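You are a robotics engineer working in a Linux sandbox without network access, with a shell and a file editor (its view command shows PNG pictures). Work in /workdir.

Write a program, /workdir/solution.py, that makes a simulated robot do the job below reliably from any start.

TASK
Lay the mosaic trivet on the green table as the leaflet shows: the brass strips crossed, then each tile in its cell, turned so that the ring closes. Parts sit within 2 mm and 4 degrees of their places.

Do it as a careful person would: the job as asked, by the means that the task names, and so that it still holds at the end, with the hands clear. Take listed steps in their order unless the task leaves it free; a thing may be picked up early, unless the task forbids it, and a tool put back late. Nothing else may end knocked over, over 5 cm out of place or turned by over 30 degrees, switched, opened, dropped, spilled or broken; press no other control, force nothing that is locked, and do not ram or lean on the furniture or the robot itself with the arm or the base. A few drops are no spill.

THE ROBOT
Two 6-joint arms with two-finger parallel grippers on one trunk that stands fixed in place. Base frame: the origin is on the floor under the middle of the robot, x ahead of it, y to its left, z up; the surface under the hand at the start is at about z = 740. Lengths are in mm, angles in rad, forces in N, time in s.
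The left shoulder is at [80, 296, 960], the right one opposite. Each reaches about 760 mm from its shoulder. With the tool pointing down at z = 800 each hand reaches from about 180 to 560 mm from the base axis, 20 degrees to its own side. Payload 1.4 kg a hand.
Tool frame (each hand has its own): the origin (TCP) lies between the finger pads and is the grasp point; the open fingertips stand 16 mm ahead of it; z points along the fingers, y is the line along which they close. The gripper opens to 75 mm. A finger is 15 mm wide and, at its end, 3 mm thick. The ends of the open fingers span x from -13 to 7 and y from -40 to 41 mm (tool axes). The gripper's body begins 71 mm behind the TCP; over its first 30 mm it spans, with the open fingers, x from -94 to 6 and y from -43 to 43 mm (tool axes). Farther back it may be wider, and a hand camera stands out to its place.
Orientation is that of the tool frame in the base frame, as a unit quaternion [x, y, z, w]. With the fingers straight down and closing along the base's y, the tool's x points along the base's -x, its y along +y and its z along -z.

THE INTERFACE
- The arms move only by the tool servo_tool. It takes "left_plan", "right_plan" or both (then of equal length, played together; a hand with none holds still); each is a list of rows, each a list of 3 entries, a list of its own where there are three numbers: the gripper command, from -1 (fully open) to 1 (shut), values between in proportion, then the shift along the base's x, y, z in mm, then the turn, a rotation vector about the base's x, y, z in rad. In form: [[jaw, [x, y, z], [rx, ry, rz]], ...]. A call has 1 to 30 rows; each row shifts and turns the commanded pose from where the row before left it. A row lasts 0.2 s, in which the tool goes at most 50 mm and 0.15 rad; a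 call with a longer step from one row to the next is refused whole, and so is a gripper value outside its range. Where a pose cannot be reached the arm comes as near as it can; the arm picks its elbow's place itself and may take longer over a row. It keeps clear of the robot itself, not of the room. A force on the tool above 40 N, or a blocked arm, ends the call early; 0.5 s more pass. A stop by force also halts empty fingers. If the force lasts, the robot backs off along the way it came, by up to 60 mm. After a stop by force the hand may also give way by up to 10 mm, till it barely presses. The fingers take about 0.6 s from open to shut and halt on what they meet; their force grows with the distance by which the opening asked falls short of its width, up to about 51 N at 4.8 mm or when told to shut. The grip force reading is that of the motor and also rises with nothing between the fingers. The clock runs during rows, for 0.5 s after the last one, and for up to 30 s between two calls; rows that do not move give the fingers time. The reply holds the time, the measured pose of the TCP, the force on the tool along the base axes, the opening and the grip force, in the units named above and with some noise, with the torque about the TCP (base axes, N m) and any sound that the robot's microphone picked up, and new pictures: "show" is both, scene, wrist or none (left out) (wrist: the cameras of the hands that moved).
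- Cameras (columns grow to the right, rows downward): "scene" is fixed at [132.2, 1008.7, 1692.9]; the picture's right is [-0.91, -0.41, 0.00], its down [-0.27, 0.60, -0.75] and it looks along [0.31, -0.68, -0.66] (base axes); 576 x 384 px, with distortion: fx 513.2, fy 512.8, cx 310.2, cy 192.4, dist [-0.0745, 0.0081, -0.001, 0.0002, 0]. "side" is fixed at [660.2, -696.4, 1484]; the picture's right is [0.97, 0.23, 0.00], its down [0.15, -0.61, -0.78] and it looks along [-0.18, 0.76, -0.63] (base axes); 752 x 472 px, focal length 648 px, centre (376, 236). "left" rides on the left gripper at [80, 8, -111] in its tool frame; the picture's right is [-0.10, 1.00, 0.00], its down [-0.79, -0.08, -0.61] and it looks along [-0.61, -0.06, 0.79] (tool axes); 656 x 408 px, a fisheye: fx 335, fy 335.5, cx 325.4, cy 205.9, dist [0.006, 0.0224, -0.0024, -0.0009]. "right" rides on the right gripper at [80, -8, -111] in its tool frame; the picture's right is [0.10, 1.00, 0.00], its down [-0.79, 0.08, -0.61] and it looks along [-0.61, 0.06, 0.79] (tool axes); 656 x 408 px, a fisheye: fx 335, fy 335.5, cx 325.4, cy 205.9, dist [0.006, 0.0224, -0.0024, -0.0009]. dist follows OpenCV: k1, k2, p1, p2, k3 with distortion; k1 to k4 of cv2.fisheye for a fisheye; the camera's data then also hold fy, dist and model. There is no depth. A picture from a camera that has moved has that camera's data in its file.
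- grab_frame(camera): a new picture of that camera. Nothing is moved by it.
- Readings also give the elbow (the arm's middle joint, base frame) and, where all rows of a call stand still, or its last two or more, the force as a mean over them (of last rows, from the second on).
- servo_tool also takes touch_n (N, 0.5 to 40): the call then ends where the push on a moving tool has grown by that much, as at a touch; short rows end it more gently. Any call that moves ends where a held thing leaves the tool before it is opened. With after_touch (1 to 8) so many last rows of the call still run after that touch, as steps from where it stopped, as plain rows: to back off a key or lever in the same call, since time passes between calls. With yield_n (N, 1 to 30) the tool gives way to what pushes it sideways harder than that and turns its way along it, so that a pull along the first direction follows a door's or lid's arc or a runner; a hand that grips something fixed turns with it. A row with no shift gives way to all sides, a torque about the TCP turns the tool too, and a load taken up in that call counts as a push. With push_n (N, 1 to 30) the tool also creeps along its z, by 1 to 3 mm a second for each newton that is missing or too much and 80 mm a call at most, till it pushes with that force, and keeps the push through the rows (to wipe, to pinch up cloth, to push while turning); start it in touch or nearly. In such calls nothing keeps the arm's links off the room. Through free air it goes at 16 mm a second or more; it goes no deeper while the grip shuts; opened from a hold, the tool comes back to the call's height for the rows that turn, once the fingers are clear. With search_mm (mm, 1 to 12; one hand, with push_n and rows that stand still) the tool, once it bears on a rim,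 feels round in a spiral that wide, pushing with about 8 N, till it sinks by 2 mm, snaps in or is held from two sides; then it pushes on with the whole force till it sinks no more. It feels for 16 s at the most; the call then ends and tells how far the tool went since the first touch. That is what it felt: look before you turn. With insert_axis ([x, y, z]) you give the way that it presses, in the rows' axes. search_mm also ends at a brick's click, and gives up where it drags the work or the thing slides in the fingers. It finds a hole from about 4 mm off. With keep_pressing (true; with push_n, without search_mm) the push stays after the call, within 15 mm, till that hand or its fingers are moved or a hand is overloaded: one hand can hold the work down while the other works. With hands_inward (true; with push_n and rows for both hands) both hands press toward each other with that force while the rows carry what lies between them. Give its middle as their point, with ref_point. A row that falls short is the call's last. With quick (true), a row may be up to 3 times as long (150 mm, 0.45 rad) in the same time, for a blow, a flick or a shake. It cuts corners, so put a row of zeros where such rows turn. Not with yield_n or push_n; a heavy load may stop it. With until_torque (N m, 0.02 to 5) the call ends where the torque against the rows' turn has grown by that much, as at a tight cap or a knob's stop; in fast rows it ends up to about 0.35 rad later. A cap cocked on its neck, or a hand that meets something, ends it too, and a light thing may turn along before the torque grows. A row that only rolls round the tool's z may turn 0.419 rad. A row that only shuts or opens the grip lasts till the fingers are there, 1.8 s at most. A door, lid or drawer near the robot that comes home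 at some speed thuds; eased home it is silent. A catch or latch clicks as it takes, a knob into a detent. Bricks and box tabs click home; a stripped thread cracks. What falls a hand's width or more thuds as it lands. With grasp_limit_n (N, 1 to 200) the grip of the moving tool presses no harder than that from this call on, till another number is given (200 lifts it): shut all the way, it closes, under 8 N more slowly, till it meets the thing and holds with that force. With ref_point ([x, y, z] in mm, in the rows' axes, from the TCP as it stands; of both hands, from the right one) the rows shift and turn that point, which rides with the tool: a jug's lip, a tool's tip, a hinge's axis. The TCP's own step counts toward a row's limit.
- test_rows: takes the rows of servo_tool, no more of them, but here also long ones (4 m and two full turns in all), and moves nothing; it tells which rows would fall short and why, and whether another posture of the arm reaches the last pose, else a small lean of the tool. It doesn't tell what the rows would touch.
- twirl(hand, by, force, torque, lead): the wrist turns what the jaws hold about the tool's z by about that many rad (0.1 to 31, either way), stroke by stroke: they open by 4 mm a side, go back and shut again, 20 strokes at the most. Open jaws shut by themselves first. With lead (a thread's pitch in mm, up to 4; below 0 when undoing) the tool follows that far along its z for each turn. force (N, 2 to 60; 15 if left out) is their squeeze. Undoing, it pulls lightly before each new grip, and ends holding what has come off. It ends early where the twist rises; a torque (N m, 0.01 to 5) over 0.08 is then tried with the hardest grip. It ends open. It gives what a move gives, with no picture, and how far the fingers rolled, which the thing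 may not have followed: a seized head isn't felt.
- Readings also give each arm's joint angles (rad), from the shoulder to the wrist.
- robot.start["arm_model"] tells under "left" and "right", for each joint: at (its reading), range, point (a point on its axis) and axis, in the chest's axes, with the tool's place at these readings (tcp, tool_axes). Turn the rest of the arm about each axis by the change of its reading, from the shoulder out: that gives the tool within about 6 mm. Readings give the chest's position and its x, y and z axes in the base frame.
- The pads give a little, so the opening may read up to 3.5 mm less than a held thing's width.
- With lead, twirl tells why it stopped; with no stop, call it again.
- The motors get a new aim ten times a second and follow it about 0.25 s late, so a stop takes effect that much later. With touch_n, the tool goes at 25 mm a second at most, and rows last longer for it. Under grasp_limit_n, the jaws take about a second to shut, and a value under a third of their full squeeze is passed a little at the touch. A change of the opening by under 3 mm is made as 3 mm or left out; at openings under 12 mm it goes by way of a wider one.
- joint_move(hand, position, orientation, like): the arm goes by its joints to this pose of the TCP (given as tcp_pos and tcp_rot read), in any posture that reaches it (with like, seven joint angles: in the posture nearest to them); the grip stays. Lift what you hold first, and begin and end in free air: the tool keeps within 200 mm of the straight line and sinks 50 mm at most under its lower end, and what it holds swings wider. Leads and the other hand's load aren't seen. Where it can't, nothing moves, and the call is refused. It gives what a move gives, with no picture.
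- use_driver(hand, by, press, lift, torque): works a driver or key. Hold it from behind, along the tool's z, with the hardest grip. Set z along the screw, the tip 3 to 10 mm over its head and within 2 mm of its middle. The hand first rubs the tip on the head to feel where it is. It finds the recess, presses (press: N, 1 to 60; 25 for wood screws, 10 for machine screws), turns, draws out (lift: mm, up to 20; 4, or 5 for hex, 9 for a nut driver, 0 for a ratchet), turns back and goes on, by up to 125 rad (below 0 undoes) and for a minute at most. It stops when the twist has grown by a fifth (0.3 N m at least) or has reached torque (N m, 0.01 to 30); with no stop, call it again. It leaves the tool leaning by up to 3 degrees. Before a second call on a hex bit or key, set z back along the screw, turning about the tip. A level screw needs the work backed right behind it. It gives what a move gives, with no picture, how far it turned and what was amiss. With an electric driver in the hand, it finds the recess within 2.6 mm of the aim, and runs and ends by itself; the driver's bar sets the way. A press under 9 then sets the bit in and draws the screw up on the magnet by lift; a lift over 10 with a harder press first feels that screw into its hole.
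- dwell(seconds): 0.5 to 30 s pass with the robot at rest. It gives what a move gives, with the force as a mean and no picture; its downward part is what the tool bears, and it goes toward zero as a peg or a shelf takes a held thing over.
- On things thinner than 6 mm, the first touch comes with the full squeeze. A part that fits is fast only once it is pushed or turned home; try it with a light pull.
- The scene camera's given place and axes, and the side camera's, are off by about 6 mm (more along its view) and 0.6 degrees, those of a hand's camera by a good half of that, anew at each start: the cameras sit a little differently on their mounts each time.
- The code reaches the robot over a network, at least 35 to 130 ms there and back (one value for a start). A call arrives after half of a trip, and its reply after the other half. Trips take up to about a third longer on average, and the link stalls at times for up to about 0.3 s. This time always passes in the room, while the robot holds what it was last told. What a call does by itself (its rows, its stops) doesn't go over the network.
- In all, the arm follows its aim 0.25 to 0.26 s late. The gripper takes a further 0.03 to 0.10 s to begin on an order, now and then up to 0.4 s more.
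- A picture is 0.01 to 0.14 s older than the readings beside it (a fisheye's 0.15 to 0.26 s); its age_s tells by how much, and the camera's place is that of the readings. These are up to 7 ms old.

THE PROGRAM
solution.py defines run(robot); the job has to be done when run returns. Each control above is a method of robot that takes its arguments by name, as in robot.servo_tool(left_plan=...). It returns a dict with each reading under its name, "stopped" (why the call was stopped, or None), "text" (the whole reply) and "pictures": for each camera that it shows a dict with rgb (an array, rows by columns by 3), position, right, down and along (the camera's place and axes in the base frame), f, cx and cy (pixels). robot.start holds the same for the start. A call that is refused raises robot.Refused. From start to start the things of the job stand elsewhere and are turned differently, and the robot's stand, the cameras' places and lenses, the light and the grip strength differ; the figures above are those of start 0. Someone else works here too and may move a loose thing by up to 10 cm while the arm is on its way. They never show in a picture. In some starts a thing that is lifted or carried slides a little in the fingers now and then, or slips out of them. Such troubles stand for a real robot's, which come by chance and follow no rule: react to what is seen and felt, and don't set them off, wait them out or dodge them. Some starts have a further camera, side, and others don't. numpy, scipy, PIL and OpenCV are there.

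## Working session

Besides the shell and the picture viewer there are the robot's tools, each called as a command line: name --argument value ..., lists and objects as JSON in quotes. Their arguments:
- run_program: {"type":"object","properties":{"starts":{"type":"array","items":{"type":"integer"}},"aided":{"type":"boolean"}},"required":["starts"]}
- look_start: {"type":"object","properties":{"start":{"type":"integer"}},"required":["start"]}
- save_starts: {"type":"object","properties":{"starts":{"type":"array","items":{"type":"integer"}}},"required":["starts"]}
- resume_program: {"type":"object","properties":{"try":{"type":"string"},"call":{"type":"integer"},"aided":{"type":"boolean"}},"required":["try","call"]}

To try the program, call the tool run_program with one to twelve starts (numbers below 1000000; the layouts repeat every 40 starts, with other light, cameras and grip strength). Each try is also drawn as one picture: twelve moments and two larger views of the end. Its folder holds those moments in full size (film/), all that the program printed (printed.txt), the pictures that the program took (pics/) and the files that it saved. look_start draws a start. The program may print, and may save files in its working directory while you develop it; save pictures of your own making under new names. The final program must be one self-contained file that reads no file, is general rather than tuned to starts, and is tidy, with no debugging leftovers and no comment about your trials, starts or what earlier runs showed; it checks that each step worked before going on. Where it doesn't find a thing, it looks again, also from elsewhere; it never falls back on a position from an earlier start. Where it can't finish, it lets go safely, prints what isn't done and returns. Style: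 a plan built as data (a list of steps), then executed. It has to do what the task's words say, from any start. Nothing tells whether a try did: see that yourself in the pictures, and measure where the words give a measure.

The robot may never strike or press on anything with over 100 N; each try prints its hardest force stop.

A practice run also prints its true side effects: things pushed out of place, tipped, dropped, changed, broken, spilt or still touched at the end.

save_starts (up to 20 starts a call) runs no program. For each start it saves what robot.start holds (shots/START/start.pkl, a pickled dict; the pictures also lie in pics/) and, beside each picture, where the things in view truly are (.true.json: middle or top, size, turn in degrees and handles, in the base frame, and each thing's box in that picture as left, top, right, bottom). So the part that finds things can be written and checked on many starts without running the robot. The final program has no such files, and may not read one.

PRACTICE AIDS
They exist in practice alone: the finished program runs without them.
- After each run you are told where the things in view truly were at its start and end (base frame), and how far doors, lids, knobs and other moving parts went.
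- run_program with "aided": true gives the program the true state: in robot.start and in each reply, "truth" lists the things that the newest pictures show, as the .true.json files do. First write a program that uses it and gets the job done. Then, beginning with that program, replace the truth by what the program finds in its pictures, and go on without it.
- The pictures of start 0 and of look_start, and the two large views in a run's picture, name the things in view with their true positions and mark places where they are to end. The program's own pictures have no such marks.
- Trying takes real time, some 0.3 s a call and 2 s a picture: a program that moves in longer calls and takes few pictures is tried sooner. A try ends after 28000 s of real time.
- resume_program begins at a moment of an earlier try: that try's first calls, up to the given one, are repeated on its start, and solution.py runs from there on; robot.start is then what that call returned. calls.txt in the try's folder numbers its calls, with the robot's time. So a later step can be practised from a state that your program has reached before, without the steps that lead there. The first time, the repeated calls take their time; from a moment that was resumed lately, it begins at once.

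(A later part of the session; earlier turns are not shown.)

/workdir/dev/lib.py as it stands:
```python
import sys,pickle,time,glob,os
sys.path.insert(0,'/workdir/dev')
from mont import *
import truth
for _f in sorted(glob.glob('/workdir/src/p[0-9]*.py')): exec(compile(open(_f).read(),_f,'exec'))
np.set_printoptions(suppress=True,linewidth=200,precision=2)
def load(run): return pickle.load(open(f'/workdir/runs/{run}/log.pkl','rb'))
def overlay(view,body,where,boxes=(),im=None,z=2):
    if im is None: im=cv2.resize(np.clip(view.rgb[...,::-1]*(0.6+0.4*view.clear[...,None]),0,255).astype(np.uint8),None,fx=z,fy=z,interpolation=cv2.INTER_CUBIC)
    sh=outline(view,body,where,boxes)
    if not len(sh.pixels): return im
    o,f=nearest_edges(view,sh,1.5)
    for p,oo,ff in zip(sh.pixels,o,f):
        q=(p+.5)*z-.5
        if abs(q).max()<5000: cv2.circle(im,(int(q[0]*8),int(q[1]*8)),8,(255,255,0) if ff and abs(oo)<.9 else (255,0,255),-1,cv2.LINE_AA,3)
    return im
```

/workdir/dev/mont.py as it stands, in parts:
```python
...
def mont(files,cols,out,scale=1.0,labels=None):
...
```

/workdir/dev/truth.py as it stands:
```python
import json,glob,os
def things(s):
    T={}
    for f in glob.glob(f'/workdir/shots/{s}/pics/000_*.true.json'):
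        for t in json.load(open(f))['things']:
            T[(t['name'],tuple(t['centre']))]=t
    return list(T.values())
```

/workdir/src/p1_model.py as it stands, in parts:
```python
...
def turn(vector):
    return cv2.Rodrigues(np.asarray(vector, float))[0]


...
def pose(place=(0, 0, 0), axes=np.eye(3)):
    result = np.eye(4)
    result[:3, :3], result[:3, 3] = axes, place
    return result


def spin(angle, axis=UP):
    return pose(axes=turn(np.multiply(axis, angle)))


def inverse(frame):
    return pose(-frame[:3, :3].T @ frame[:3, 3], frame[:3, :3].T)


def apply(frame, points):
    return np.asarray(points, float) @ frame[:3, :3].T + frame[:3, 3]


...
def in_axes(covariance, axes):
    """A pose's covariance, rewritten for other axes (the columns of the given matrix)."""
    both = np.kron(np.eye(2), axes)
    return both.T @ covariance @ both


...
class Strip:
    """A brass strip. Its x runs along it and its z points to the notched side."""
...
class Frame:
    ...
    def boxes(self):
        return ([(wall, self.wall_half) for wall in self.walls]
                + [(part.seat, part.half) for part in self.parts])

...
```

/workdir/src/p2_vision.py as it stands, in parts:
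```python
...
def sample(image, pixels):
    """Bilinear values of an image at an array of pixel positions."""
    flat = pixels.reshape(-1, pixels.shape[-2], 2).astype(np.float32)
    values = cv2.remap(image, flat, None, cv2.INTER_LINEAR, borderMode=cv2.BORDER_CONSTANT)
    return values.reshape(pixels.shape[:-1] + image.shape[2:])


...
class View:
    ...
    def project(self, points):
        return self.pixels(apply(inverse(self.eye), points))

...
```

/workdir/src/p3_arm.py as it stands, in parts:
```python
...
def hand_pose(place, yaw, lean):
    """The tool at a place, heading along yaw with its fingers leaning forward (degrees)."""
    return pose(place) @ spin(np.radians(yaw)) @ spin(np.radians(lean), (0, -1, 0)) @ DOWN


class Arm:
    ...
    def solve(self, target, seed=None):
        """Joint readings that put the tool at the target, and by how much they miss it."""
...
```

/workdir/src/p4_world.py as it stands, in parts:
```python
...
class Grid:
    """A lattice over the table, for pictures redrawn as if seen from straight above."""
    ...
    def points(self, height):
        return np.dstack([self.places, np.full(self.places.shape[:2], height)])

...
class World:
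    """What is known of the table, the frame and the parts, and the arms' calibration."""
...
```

View /workdir/view/a.png

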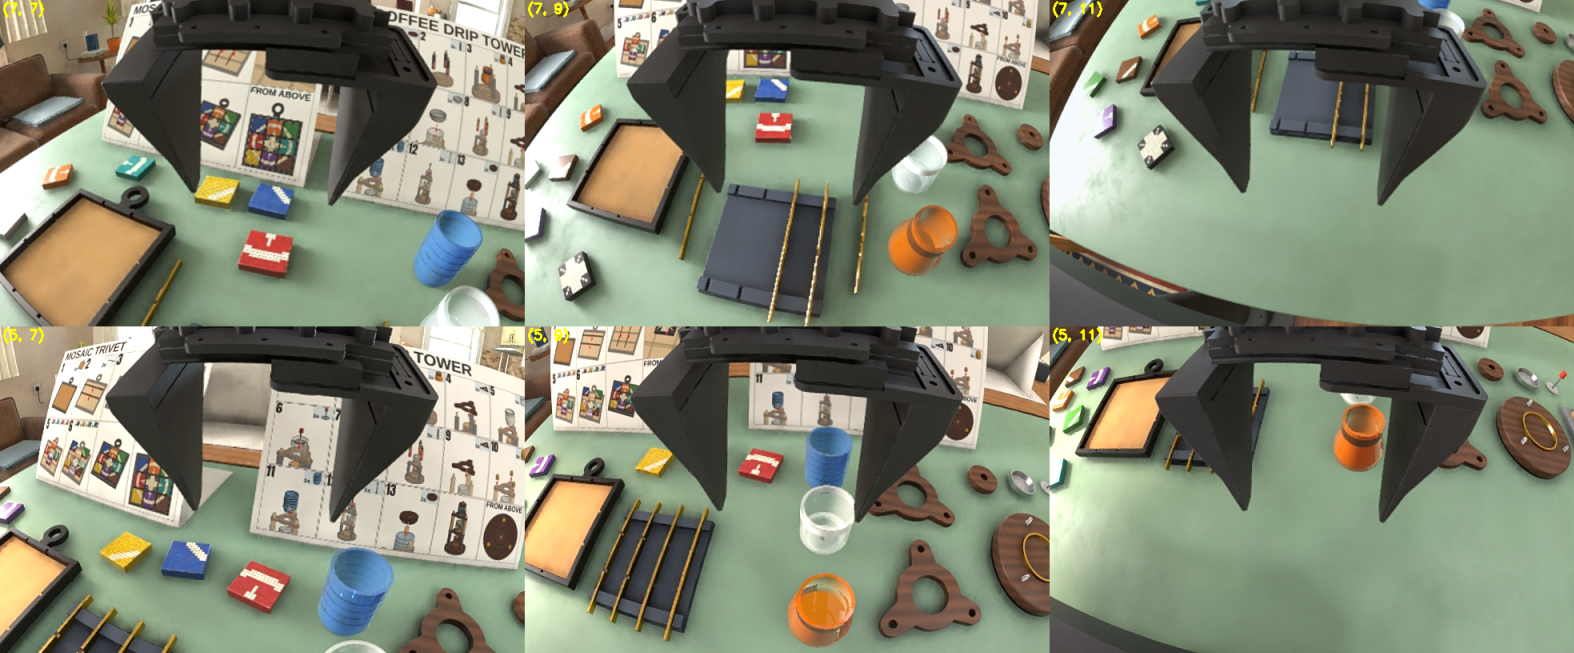

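```bash
cd /workdir/dev; cat > relief.py <<'E'
from lib import *
def grounds(view):
    soft=cv2.GaussianBlur(view.rgb,(0,0),1.2)
    red,green,blue=np.moveaxis(soft,2,0)
    logs=np.log(soft+30)
    rough=np.linalg.norm(cv2.morphologyEx(logs,cv2.MORPH_GRADIENT,np.ones((3,3))),axis=2)
    table=(green>0.99*red)&(green<1.4*red)&(green>0.99*blue)&(green<1.5*blue)&(green>50)&(rough<0.075)&(view.clear>0)
    table=ndimage.binary_opening(table,iterations=3)
    labels,_=ndimage.label(table)
    table&=(np.bincount(labels.ravel())>1500)[labels]
    dark=(soft.max(2)<105)&(np.ptp(soft,axis=2)<0.4*soft.max(2))&(red<1.2*blue)&(view.clear>0)
    return table,ndimage.binary_opening(dark,iterations=2)
G=Grid(6,(170,-620),(880,560));LV=np.arange(2,140,6)
def carve(H,view,z):
    t,d=grounds(view);im=np.dstack([t,d]).astype(np.float32)
    for l in LV:
        s=sample(im,view.project(G.points(z+l)))>.99
        H[s[...,0]]=np.minimum(H[s[...,0]],l-2)
        H[s[...,1]]=np.minimum(H[s[...,1]],max(l-2,14))
    return t,d
if __name__=='__main__':
  ims=[];ms=[];S=(0,7,19,20,26,5,12,16,23)
  for s in S:
    W,shots,res,C=pickle.load(open(f'/tmp/sv{s}.pkl','rb'));H=np.full(G.places.shape[:2],140.);t0=time.time()
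    for i,(a,q,v) in enumerate(shots):
        t,d=carve(H,v,W.table)
        if s in(7,5) and i in(7,9,11):
            im=v.rgb.copy();im[t]=(0,120,0);im[d]=(0,0,160);ms.append(np.clip(im[::-1,::-1,::-1],0,255).astype(np.uint8))
    for P,h in [(W.frame.pose,(95,95))]+[(L[0][3].pose,(31,31)) for L in res.values()]:
        H[(abs(apply(inverse(P),G.points(750))[...,:2])<h).all(2)]=0
    im=cv2.resize(cv2.applyColorMap((H[::-1,::-1]*255/140).astype(np.uint8),cv2.COLORMAP_TURBO),None,fx=2.6,fy=2.6,interpolation=cv2.INTER_NEAREST)
    ims.append(im)
  print(time.time()-t0)
  mont(ims,3,'/workdir/view/a.png',1,S);mont(ms,3,'/workdir/view/b.png',.6)
E
python relief.py
```

```text
1.607527256011963
```

View /workdir/view/a.png

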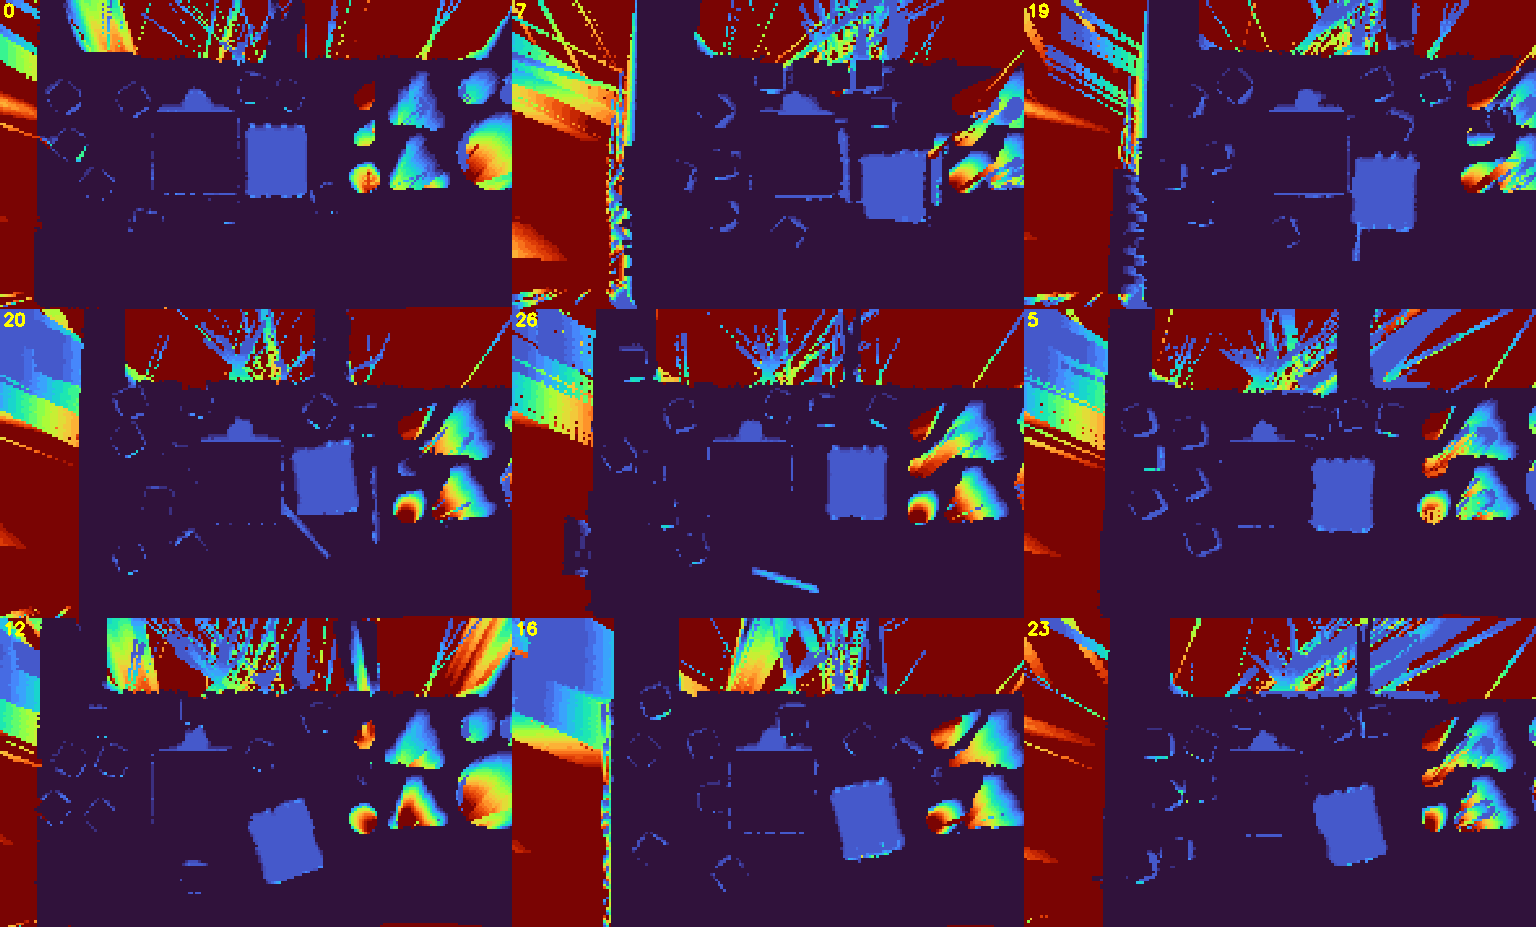

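View /workdir/view/b.png

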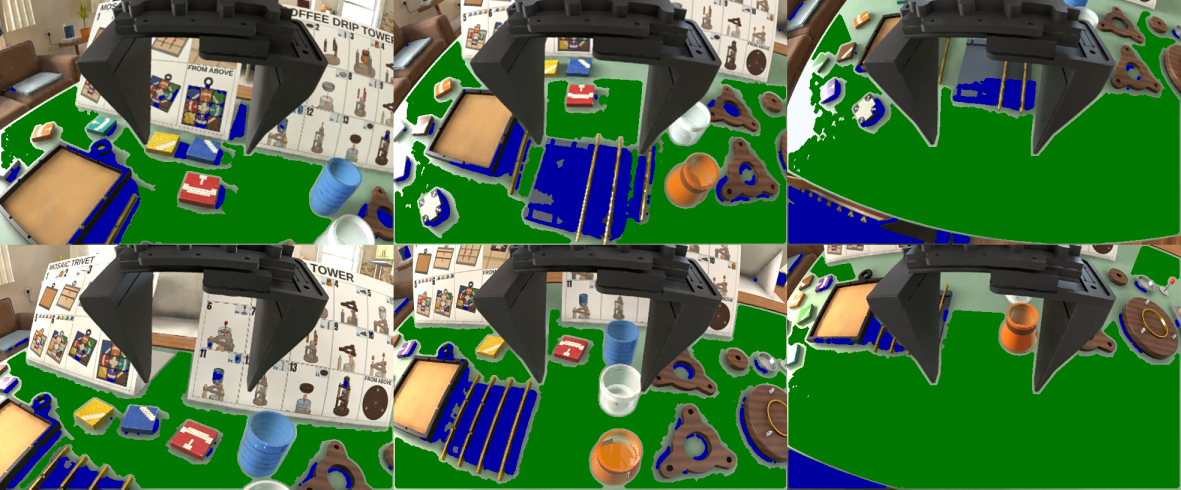

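```bash
cd /workdir/dev; cat > t3.py <<'E'
from lib import *
def strip_fits(view,seed,table,boxes):
    out=[]
    for height,roll in((5,0),(13,0),(1.5,np.pi/2)):
        way=seed[:3,3]-view.eye[:3,3]
        where=pose(way/way[2]*(table+height-seed[2,3]))@seed@spin(roll,(1,0,0))
        cov=np.diag(np.r_[12,4,2,np.radians([2,1,2.5])]**2)
        out.append(fit(view,Strip(None),where,in_axes(cov,turn((roll,0,0))),boxes))
    return out
for s in map(int,sys.argv[1:]):
    W,shots,res,C=pickle.load(open(f'/tmp/sv{s}.pkl','rb'));t0=time.time()
    T=[t for t in truth.things(s) if t['name']=='brass strip']
    for n,L in res.items(): W.tiles[n].pose=max(L,key=lambda x:x[3].support*x[3].visible)[3].pose
    print(s)
    for sc,P in C[:10]:
        line=apply(P,np.outer(np.linspace(-85,85,18),(1,0,0)))
        vs=sorted([(sample(v.clear,v.project(line)[None]).mean()**2/np.linalg.norm(v.eye[:3,3]-P[:3,3]),i) for i,(a,q,v) in enumerate(shots)])[::-1][:2]
        d=min([np.linalg.norm(np.array(t['centre'][:2])-P[:2,3]) for t in T],default=-1)
        print('  %.2f %4d %4d d%3d'%(sc,*P[:2,3],d),' | '.join('v%-2d '%i+' '.join('%.2f'%f.support for f in F)+' vis %.2f z%3.0f'%(F[0].visible,max(F,key=lambda f:f.support).pose[2,3]-W.table) for _,i in vs for F in [strip_fits(shots[i][2],P,W.table,W.boxes())]))
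    print(time.time()-t0)
E
python t3.py 0 7 19 20 26 5
```

```text
0
  0.90  510  -24 d  2 v3  0.89 0.89 0.30 vis 1.00 z  8 | v6  0.86 0.84 0.87 vis 0.84 z  1
  0.86  492  488 d511 v2  0.70 0.50 0.56 vis 1.00 z  7 | v3  0.49 0.48 0.49 vis 0.70 z -1
  0.85  510  -60 d  1 v6  0.87 0.93 0.85 vis 1.00 z 13 | v3  0.88 0.87 0.46 vis 1.00 z  7
  0.76  346  488 d536 v1  0.51 0.50 0.54 vis 1.00 z -0 | v0  0.57 0.62 0.55 vis 0.62 z 12
  0.71  160 -346 d410 v10 0.26 0.26 0.39 vis 0.61 z  2 | v11 0.43 0.50 0.65 vis 1.00 z  1
  0.66  512  -96 d  2 v3  0.90 0.90 0.37 vis 1.00 z  7 | v6  0.85 0.87 0.83 vis 1.00 z 12
  0.59  158  348 d510 v1  0.29 0.27 0.31 vis 0.63 z  1 | v0  0.50 0.47 0.61 vis 0.76 z -1
  0.58  510 -132 d  1 v6  0.80 0.78 0.83 vis 1.00 z  9 | v9  0.87 0.90 0.85 vis 1.00 z 12
  0.54  684  486 d538 v4  0.54 0.54 0.54 vis 1.00 z  8 | v5  0.67 0.70 0.60 vis 1.00 z 10
  0.52  166 -518 d517 v11 0.49 0.48 0.64 vis 1.00 z  1 | v10 0.00 0.00 0.00 vis 0.00 z  5
2.26357364654541
7
  0.89  156  352 d660 v1  0.20 0.29 0.35 vis 1.00 z  2 | v0  0.06 0.09 0.07 vis 0.63 z 13
  0.83  496 -210 d  7 v3  0.78 0.78 0.46 vis 1.00 z  4 | v6  0.92 0.91 0.95 vis 0.59 z  5
  0.80  484 -420 d 14 v1  0.89 0.89 0.88 vis 1.00 z  6 | v9  0.65 0.68 0.34 vis 0.66 z 13
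  0.79  460 -336 d  3 v9  0.50 0.51 0.23 vis 1.00 z 13 | v1  0.89 0.89 0.85 vis 1.00 z  8
  0.65  462 -374 d  7 v9  0.52 0.51 0.26 vis 0.94 z  5 | v1  0.83 0.87 0.87 vis 1.00 z 14
  0.52  318  438 d673 v0  0.16 0.20 0.13 vis 0.94 z 18 | v1  0.12 0.11 0.17 vis 1.00 z  2
  0.44  422  438 d653 v2  0.09 0.09 0.15 vis 0.83 z  1 | v10 0.10 0.07 0.13 vis 0.74 z  0
  0.43  278  440 d687 v0  0.17 0.12 0.18 vis 1.00 z -1 | v1  0.10 0.10 0.11 vis 1.00 z  1
  0.37  316  396 d634 v0  0.19 0.19 0.15 vis 0.99 z 10 | v10 0.21 0.23 0.32 vis 0.91 z  1
  0.36  626  296 d520 v4  0.49 0.46 0.39 vis 1.00 z  6 | v8  0.40 0.38 0.40 vis 1.00 z  3
2.2244668006896973
19
  1.13  442 -290 d  1 v9  0.72 0.83 0.33 vis 1.00 z 16 | v1  0.73 0.76 0.76 vis 1.00 z 13
  1.03  436 -326 d  3 v9  0.81 0.85 0.20 vis 0.94 z 13 | v1  0.63 0.65 0.65 vis 1.00 z 11
  1.02  444 -254 d  1 v9  0.85 0.84 0.51 vis 0.98 z 11 | v1  0.80 0.79 0.67 vis 1.00 z  5
  0.98  158  350 d599 v1  0.21 0.21 0.23 vis 1.00 z  0 | v11 0.00 0.00 0.00 vis 0.00 z  5
  0.73  362 -212 d  5 v1  0.68 0.63 0.12 vis 1.00 z  5 | v8  0.96 0.96 0.90 vis 1.00 z 15
  0.67  156 -382 d270 v10 0.52 0.55 0.55 vis 0.89 z  2 | v11 0.61 0.60 0.80 vis 0.88 z  5
  0.46  162 -520 d338 v11 0.67 0.67 0.98 vis 0.71 z  2 | v10 0.57 0.55 0.53 vis 0.37 z  4
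  0.45  614  302 d570 v4  0.68 0.55 0.29 vis 1.00 z  6 | v2  0.48 0.51 0.52 vis 1.00 z  3
  0.38  454  180 d401 v8  0.04 0.14 0.04 vis 0.66 z 13 | v2  0.02 0.13 0.04 vis 0.70 z 14
  0.36  316  438 d651 v0  0.15 0.10 0.11 vis 1.00 z  7 | v1  0.11 0.11 0.15 vis 1.00 z  2
2.1275789737701416
20
  0.93  370 -142 d  1 v8  0.80 0.72 0.92 vis 0.85 z  1 | v11 0.45 0.51 0.97 vis 1.00 z  2
  0.92  498 -246 d  5 v3  0.87 0.85 0.83 vis 1.00 z  7 | v8  0.83 0.82 0.84 vis 1.00 z  1
  0.87  492 -210 d  4 v3  0.91 0.90 0.60 vis 1.00 z  8 | v9  0.89 0.92 0.72 vis 1.00 z 13
  0.81  428 -310 d  4 v1  1.00 1.00 0.54 vis 1.00 z  2 | v9  0.97 0.95 0.51 vis 0.82 z  5
  0.52  296  438 d584 v0  0.21 0.19 0.24 vis 0.77 z  2 | v1  0.18 0.13 0.16 vis 1.00 z  5
  0.47  356  438 d580 v10 0.21 0.20 0.28 vis 1.00 z  1 | v1  0.11 0.09 0.13 vis 1.00 z  2
  0.43  248  442 d596 v0  0.16 0.13 0.17 vis 1.00 z -6 | v1  0.15 0.11 0.13 vis 1.00 z  6
  0.41  592  286 d481 v4  0.07 0.17 0.10 vis 0.55 z 13 | v5  0.16 0.23 0.15 vis 0.67 z 13
  0.38  300  478 d624 v0  0.28 0.27 0.27 vis 0.74 z  5 | v1  0.17 0.16 0.18 vis 1.00 z  3
  0.37  396  436 d578 v10 0.11 0.11 0.13 vis 1.00 z  2 | v2  0.10 0.15 0.18 vis 0.76 z  2
2.140897035598755
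26
  0.95  476 -294 d  4 v9  0.88 0.85 0.13 vis 1.00 z  9 | v3  0.79 0.79 0.78 vis 1.00 z  7
  0.91  458 -258 d 23 v3  0.85 0.84 0.83 vis 1.00 z  8 | v8  0.84 0.85 0.88 vis 1.00 z  5
  0.81  254  -70 d  5 v1  0.90 0.91 0.49 vis 1.08 z 10 | v10 0.99 0.96 0.48 vis 1.00 z  7
  0.64  482 -186 d  1 v3  0.85 0.85 0.48 vis 1.00 z  8 | v9  0.83 0.84 0.83 vis 1.00 z 13
  0.39  574  260 d454 v2  0.00 0.11 0.00 vis 0.59 z 13 | v8  0.00 0.23 0.05 vis 0.65 z 14
  0.34  270  430 d502 v0  1.00 0.90 0.69 vis 0.74 z  5 | v1  0.38 0.39 0.42 vis 0.80 z -4
  0.31  752 -134 d275 v6  0.27 0.26 0.35 vis 0.94 z  2 | v4  0.14 0.21 0.14 vis 0.84 z 15
  0.31  310  456 d530 v0  0.22 0.33 0.32 vis 0.82 z 13 | v1  0.49 0.49 0.49 vis 0.88 z  0
  0.29  318  438 d513 v0  0.13 0.17 0.13 vis 1.00 z 15 | v1  0.04 0.06 0.06 vis 1.00 z 12
  0.28  432  440 d540 v2  0.11 0.08 0.11 vis 0.80 z  1 | v1  0.06 0.04 0.06 vis 0.83 z  3
1.8380358219146729
5
  0.82  450 -232 d -1 v9  0.89 0.89 0.57 vis 1.00 z 11 | v1  0.74 0.72 0.55 vis 0.90 z  5
  0.69  428 -198 d -1 v9  0.88 0.90 0.85 vis 1.00 z 13 | v8  0.83 0.83 0.80 vis 1.00 z 11
  0.65  430 -126 d -1 v8  0.87 0.86 0.84 vis 0.91 z  6 | v9  0.88 0.87 0.88 vis 1.00 z 12
  0.62  424 -164 d -1 v9  0.89 0.88 0.87 vis 1.00 z 11 | v8  0.85 0.84 0.87 vis 1.00 z  6
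  0.44  524  268 d -1 v8  0.05 0.18 0.02 vis 0.72 z 13 | v5  0.09 0.32 0.18 vis 0.68 z 12
  0.39  332  438 d -1 v10 0.28 0.28 0.24 vis 0.91 z 14 | v0  0.19 0.17 0.16 vis 0.72 z  8
  0.37  286  440 d -1 v0  0.19 0.16 0.17 vis 0.84 z  9 | v1  0.21 0.20 0.21 vis 1.00 z  4
  0.34  240  438 d -1 v0  0.18 0.18 0.11 vis 1.00 z  6 | v1  0.17 0.16 0.20 vis 1.00 z  2
  0.32  434  440 d -1 v2  0.12 0.09 0.12 vis 1.00 z  5 | v10 0.13 0.13 0.13 vis 0.63 z  5
  0.32  374  424 d -1 v1  0.18 0.12 0.15 vis 1.00 z  4 | v10 0.20 0.15 0.12 vis 0.68 z  5
1.6109495162963867
```

```bash
cd /workdir/dev; cat > v2.py <<'E'
from lib import *
log=load('008_start18')
I=[i for i,l in enumerate(log) if 'right' in (l[2].get('pictures') or {})];print(I)
S=[4,6,38,39,42,44]
S=[min(I,key=lambda i:abs(i-s)) for s in S]
mont([np.ascontiguousarray(log[i][2]['pictures']['right']['rgb'][::-1,::-1,::-1]) for i in S],3,'/workdir/view/a.png',.9,S)
E
python v2.py
```

```text
[0, 4, 5, 6, 7, 9, 11, 13, 15, 17, 19, 20, 21, 22, 23, 24, 26, 28, 29, 30, 31, 32, 33, 36, 37, 40, 42, 43, 44, 45, 46, 47]
```

View /workdir/view/a.png

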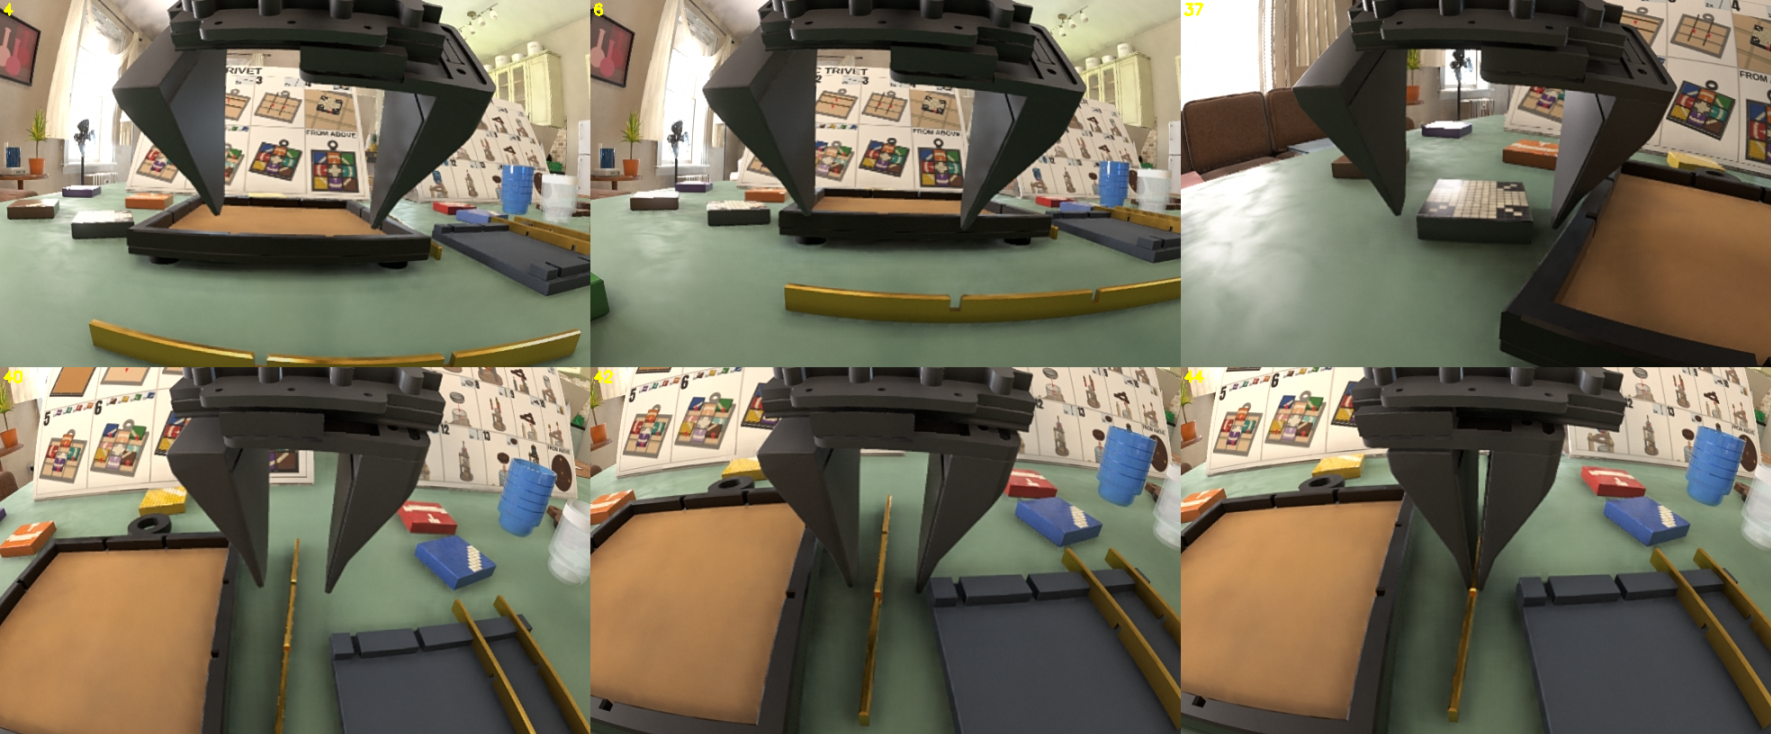

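```bash
cd /workdir; df -h /workdir /tmp | cat; du -sh runs shots; cd dev; python - <<'E'
from lib import *
log=load('008_start18');print(log[44][2]['text'][:900]);print(log[44][1]);
print([ (i,l[2]['stopped']) for i,l in enumerate(log) if l[2].get('stopped')][:4])
W=World(log[0][2]);print(W.arms['left'].limits,W.arms['right'].limits,W.arms['left'].pivots)
t0=time.time()
for i in range(20): W.arms['left'].solve(hand_pose((500,i*5,760),30,20))
print((time.time()-t0)/20)
E
```

```text
Filesystem      Size  Used Avail Use% Mounted on
/dev/vda        252G  2.5G   79G   4% /
/dev/vda        252G  2.5G   79G   4% /
465M	runs
147M	shots
time: 69.0
left_tcp_pos: [295.6, 399.6, 960.7]
left_tcp_rot: [-0.002, 1.0, 0.002, -0.005]
left_wrist_force: [-0.1, 0.5, 1.1]
left_mean force: [-0.14, -0.1, -0.04]
left_torque: [0.0, -0.02, 0.02]
left_width: 75.1
left_gripper_force: 0.0
left_joint angles: [-0.339, 0.105, 0.0, 1.792, 1.253, 1.578, -0.335]
left_elbow: [104.9, 316.0, 1222.9]
right_tcp_pos: [476.3, -158.3, 760.3]
right_tcp_rot: [0.064, 0.982, -0.019, 0.175]
right_wrist_force: [0.8, -0.4, 0.5]
right_mean force: [0.08, -0.09, 0.16]
right_torque: [0.01, 0.0, 0.01]
right_width: 1.7
right_gripper_force: 52.4
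right_joint angles: [0.351, 0.756, 0.0, 1.695, 0.382, 1.745, 0.454]
right_elbow: [249.0, -231.0, 1152.1]
right joints allow a turn about the tool's z of: [1.571, -2.618]
chest position: [0.1, -0.2, 960.1]
chest axes: [[1.0, 0.0, 0.0], [0.0, 1.0, 0.0], [0.0, 0.0, 1.0]]
{'right_plan': [[1, [0.0, 0.0, 0.0], [0.0, 0.0, 0.0]], [1, [0, 0, 0], [0, 0, 0]], [1, [0, 0, 0], [0, 0, 0]], [1, [0, 0, 0], [0, 0, 0]]], 'show': 'wrist'}
[(8, "stopped in row 14 (right hand): the force on the tool changed by as much as was asked; the commanded pose now lies on the row's line, as far along as the tool got"), (12, "stopped in row 14 (right hand): the force on the tool changed by as much as was asked; the commanded pose now lies on the row's line, as far along as the tool got"), (16, "stopped in row 15 (right hand): the force on the tool changed by as much as was asked; the commanded pose now lies on the row's line, as far along as the tool got"), (27, "stopped in row 14 (right hand): the force on the tool changed by as much as was asked; the commanded pose now lies on the row's line, as far along as the tool got")]
[[-2.58 -1.54  0.03 -1.54  0.03 -2.06]
 [ 3.02  2.06  3.05  1.54  3.11  2.06]] [[-2.58 -1.54  0.03 -1.54  0.03 -2.06]
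 [ 3.02  2.06  3.05  1.54  3.11  2.06]] [[  60.16  299.79  919.2 ]
 [  77.86  290.58  960.1 ]
 [ 117.35  270.08 1220.3 ]
 [ 340.53  154.53 1241.6 ]
 [ 375.63  136.32 1167.7 ]
 [ 340.53  154.33 1132.3 ]]
0.0013073205947875977
```

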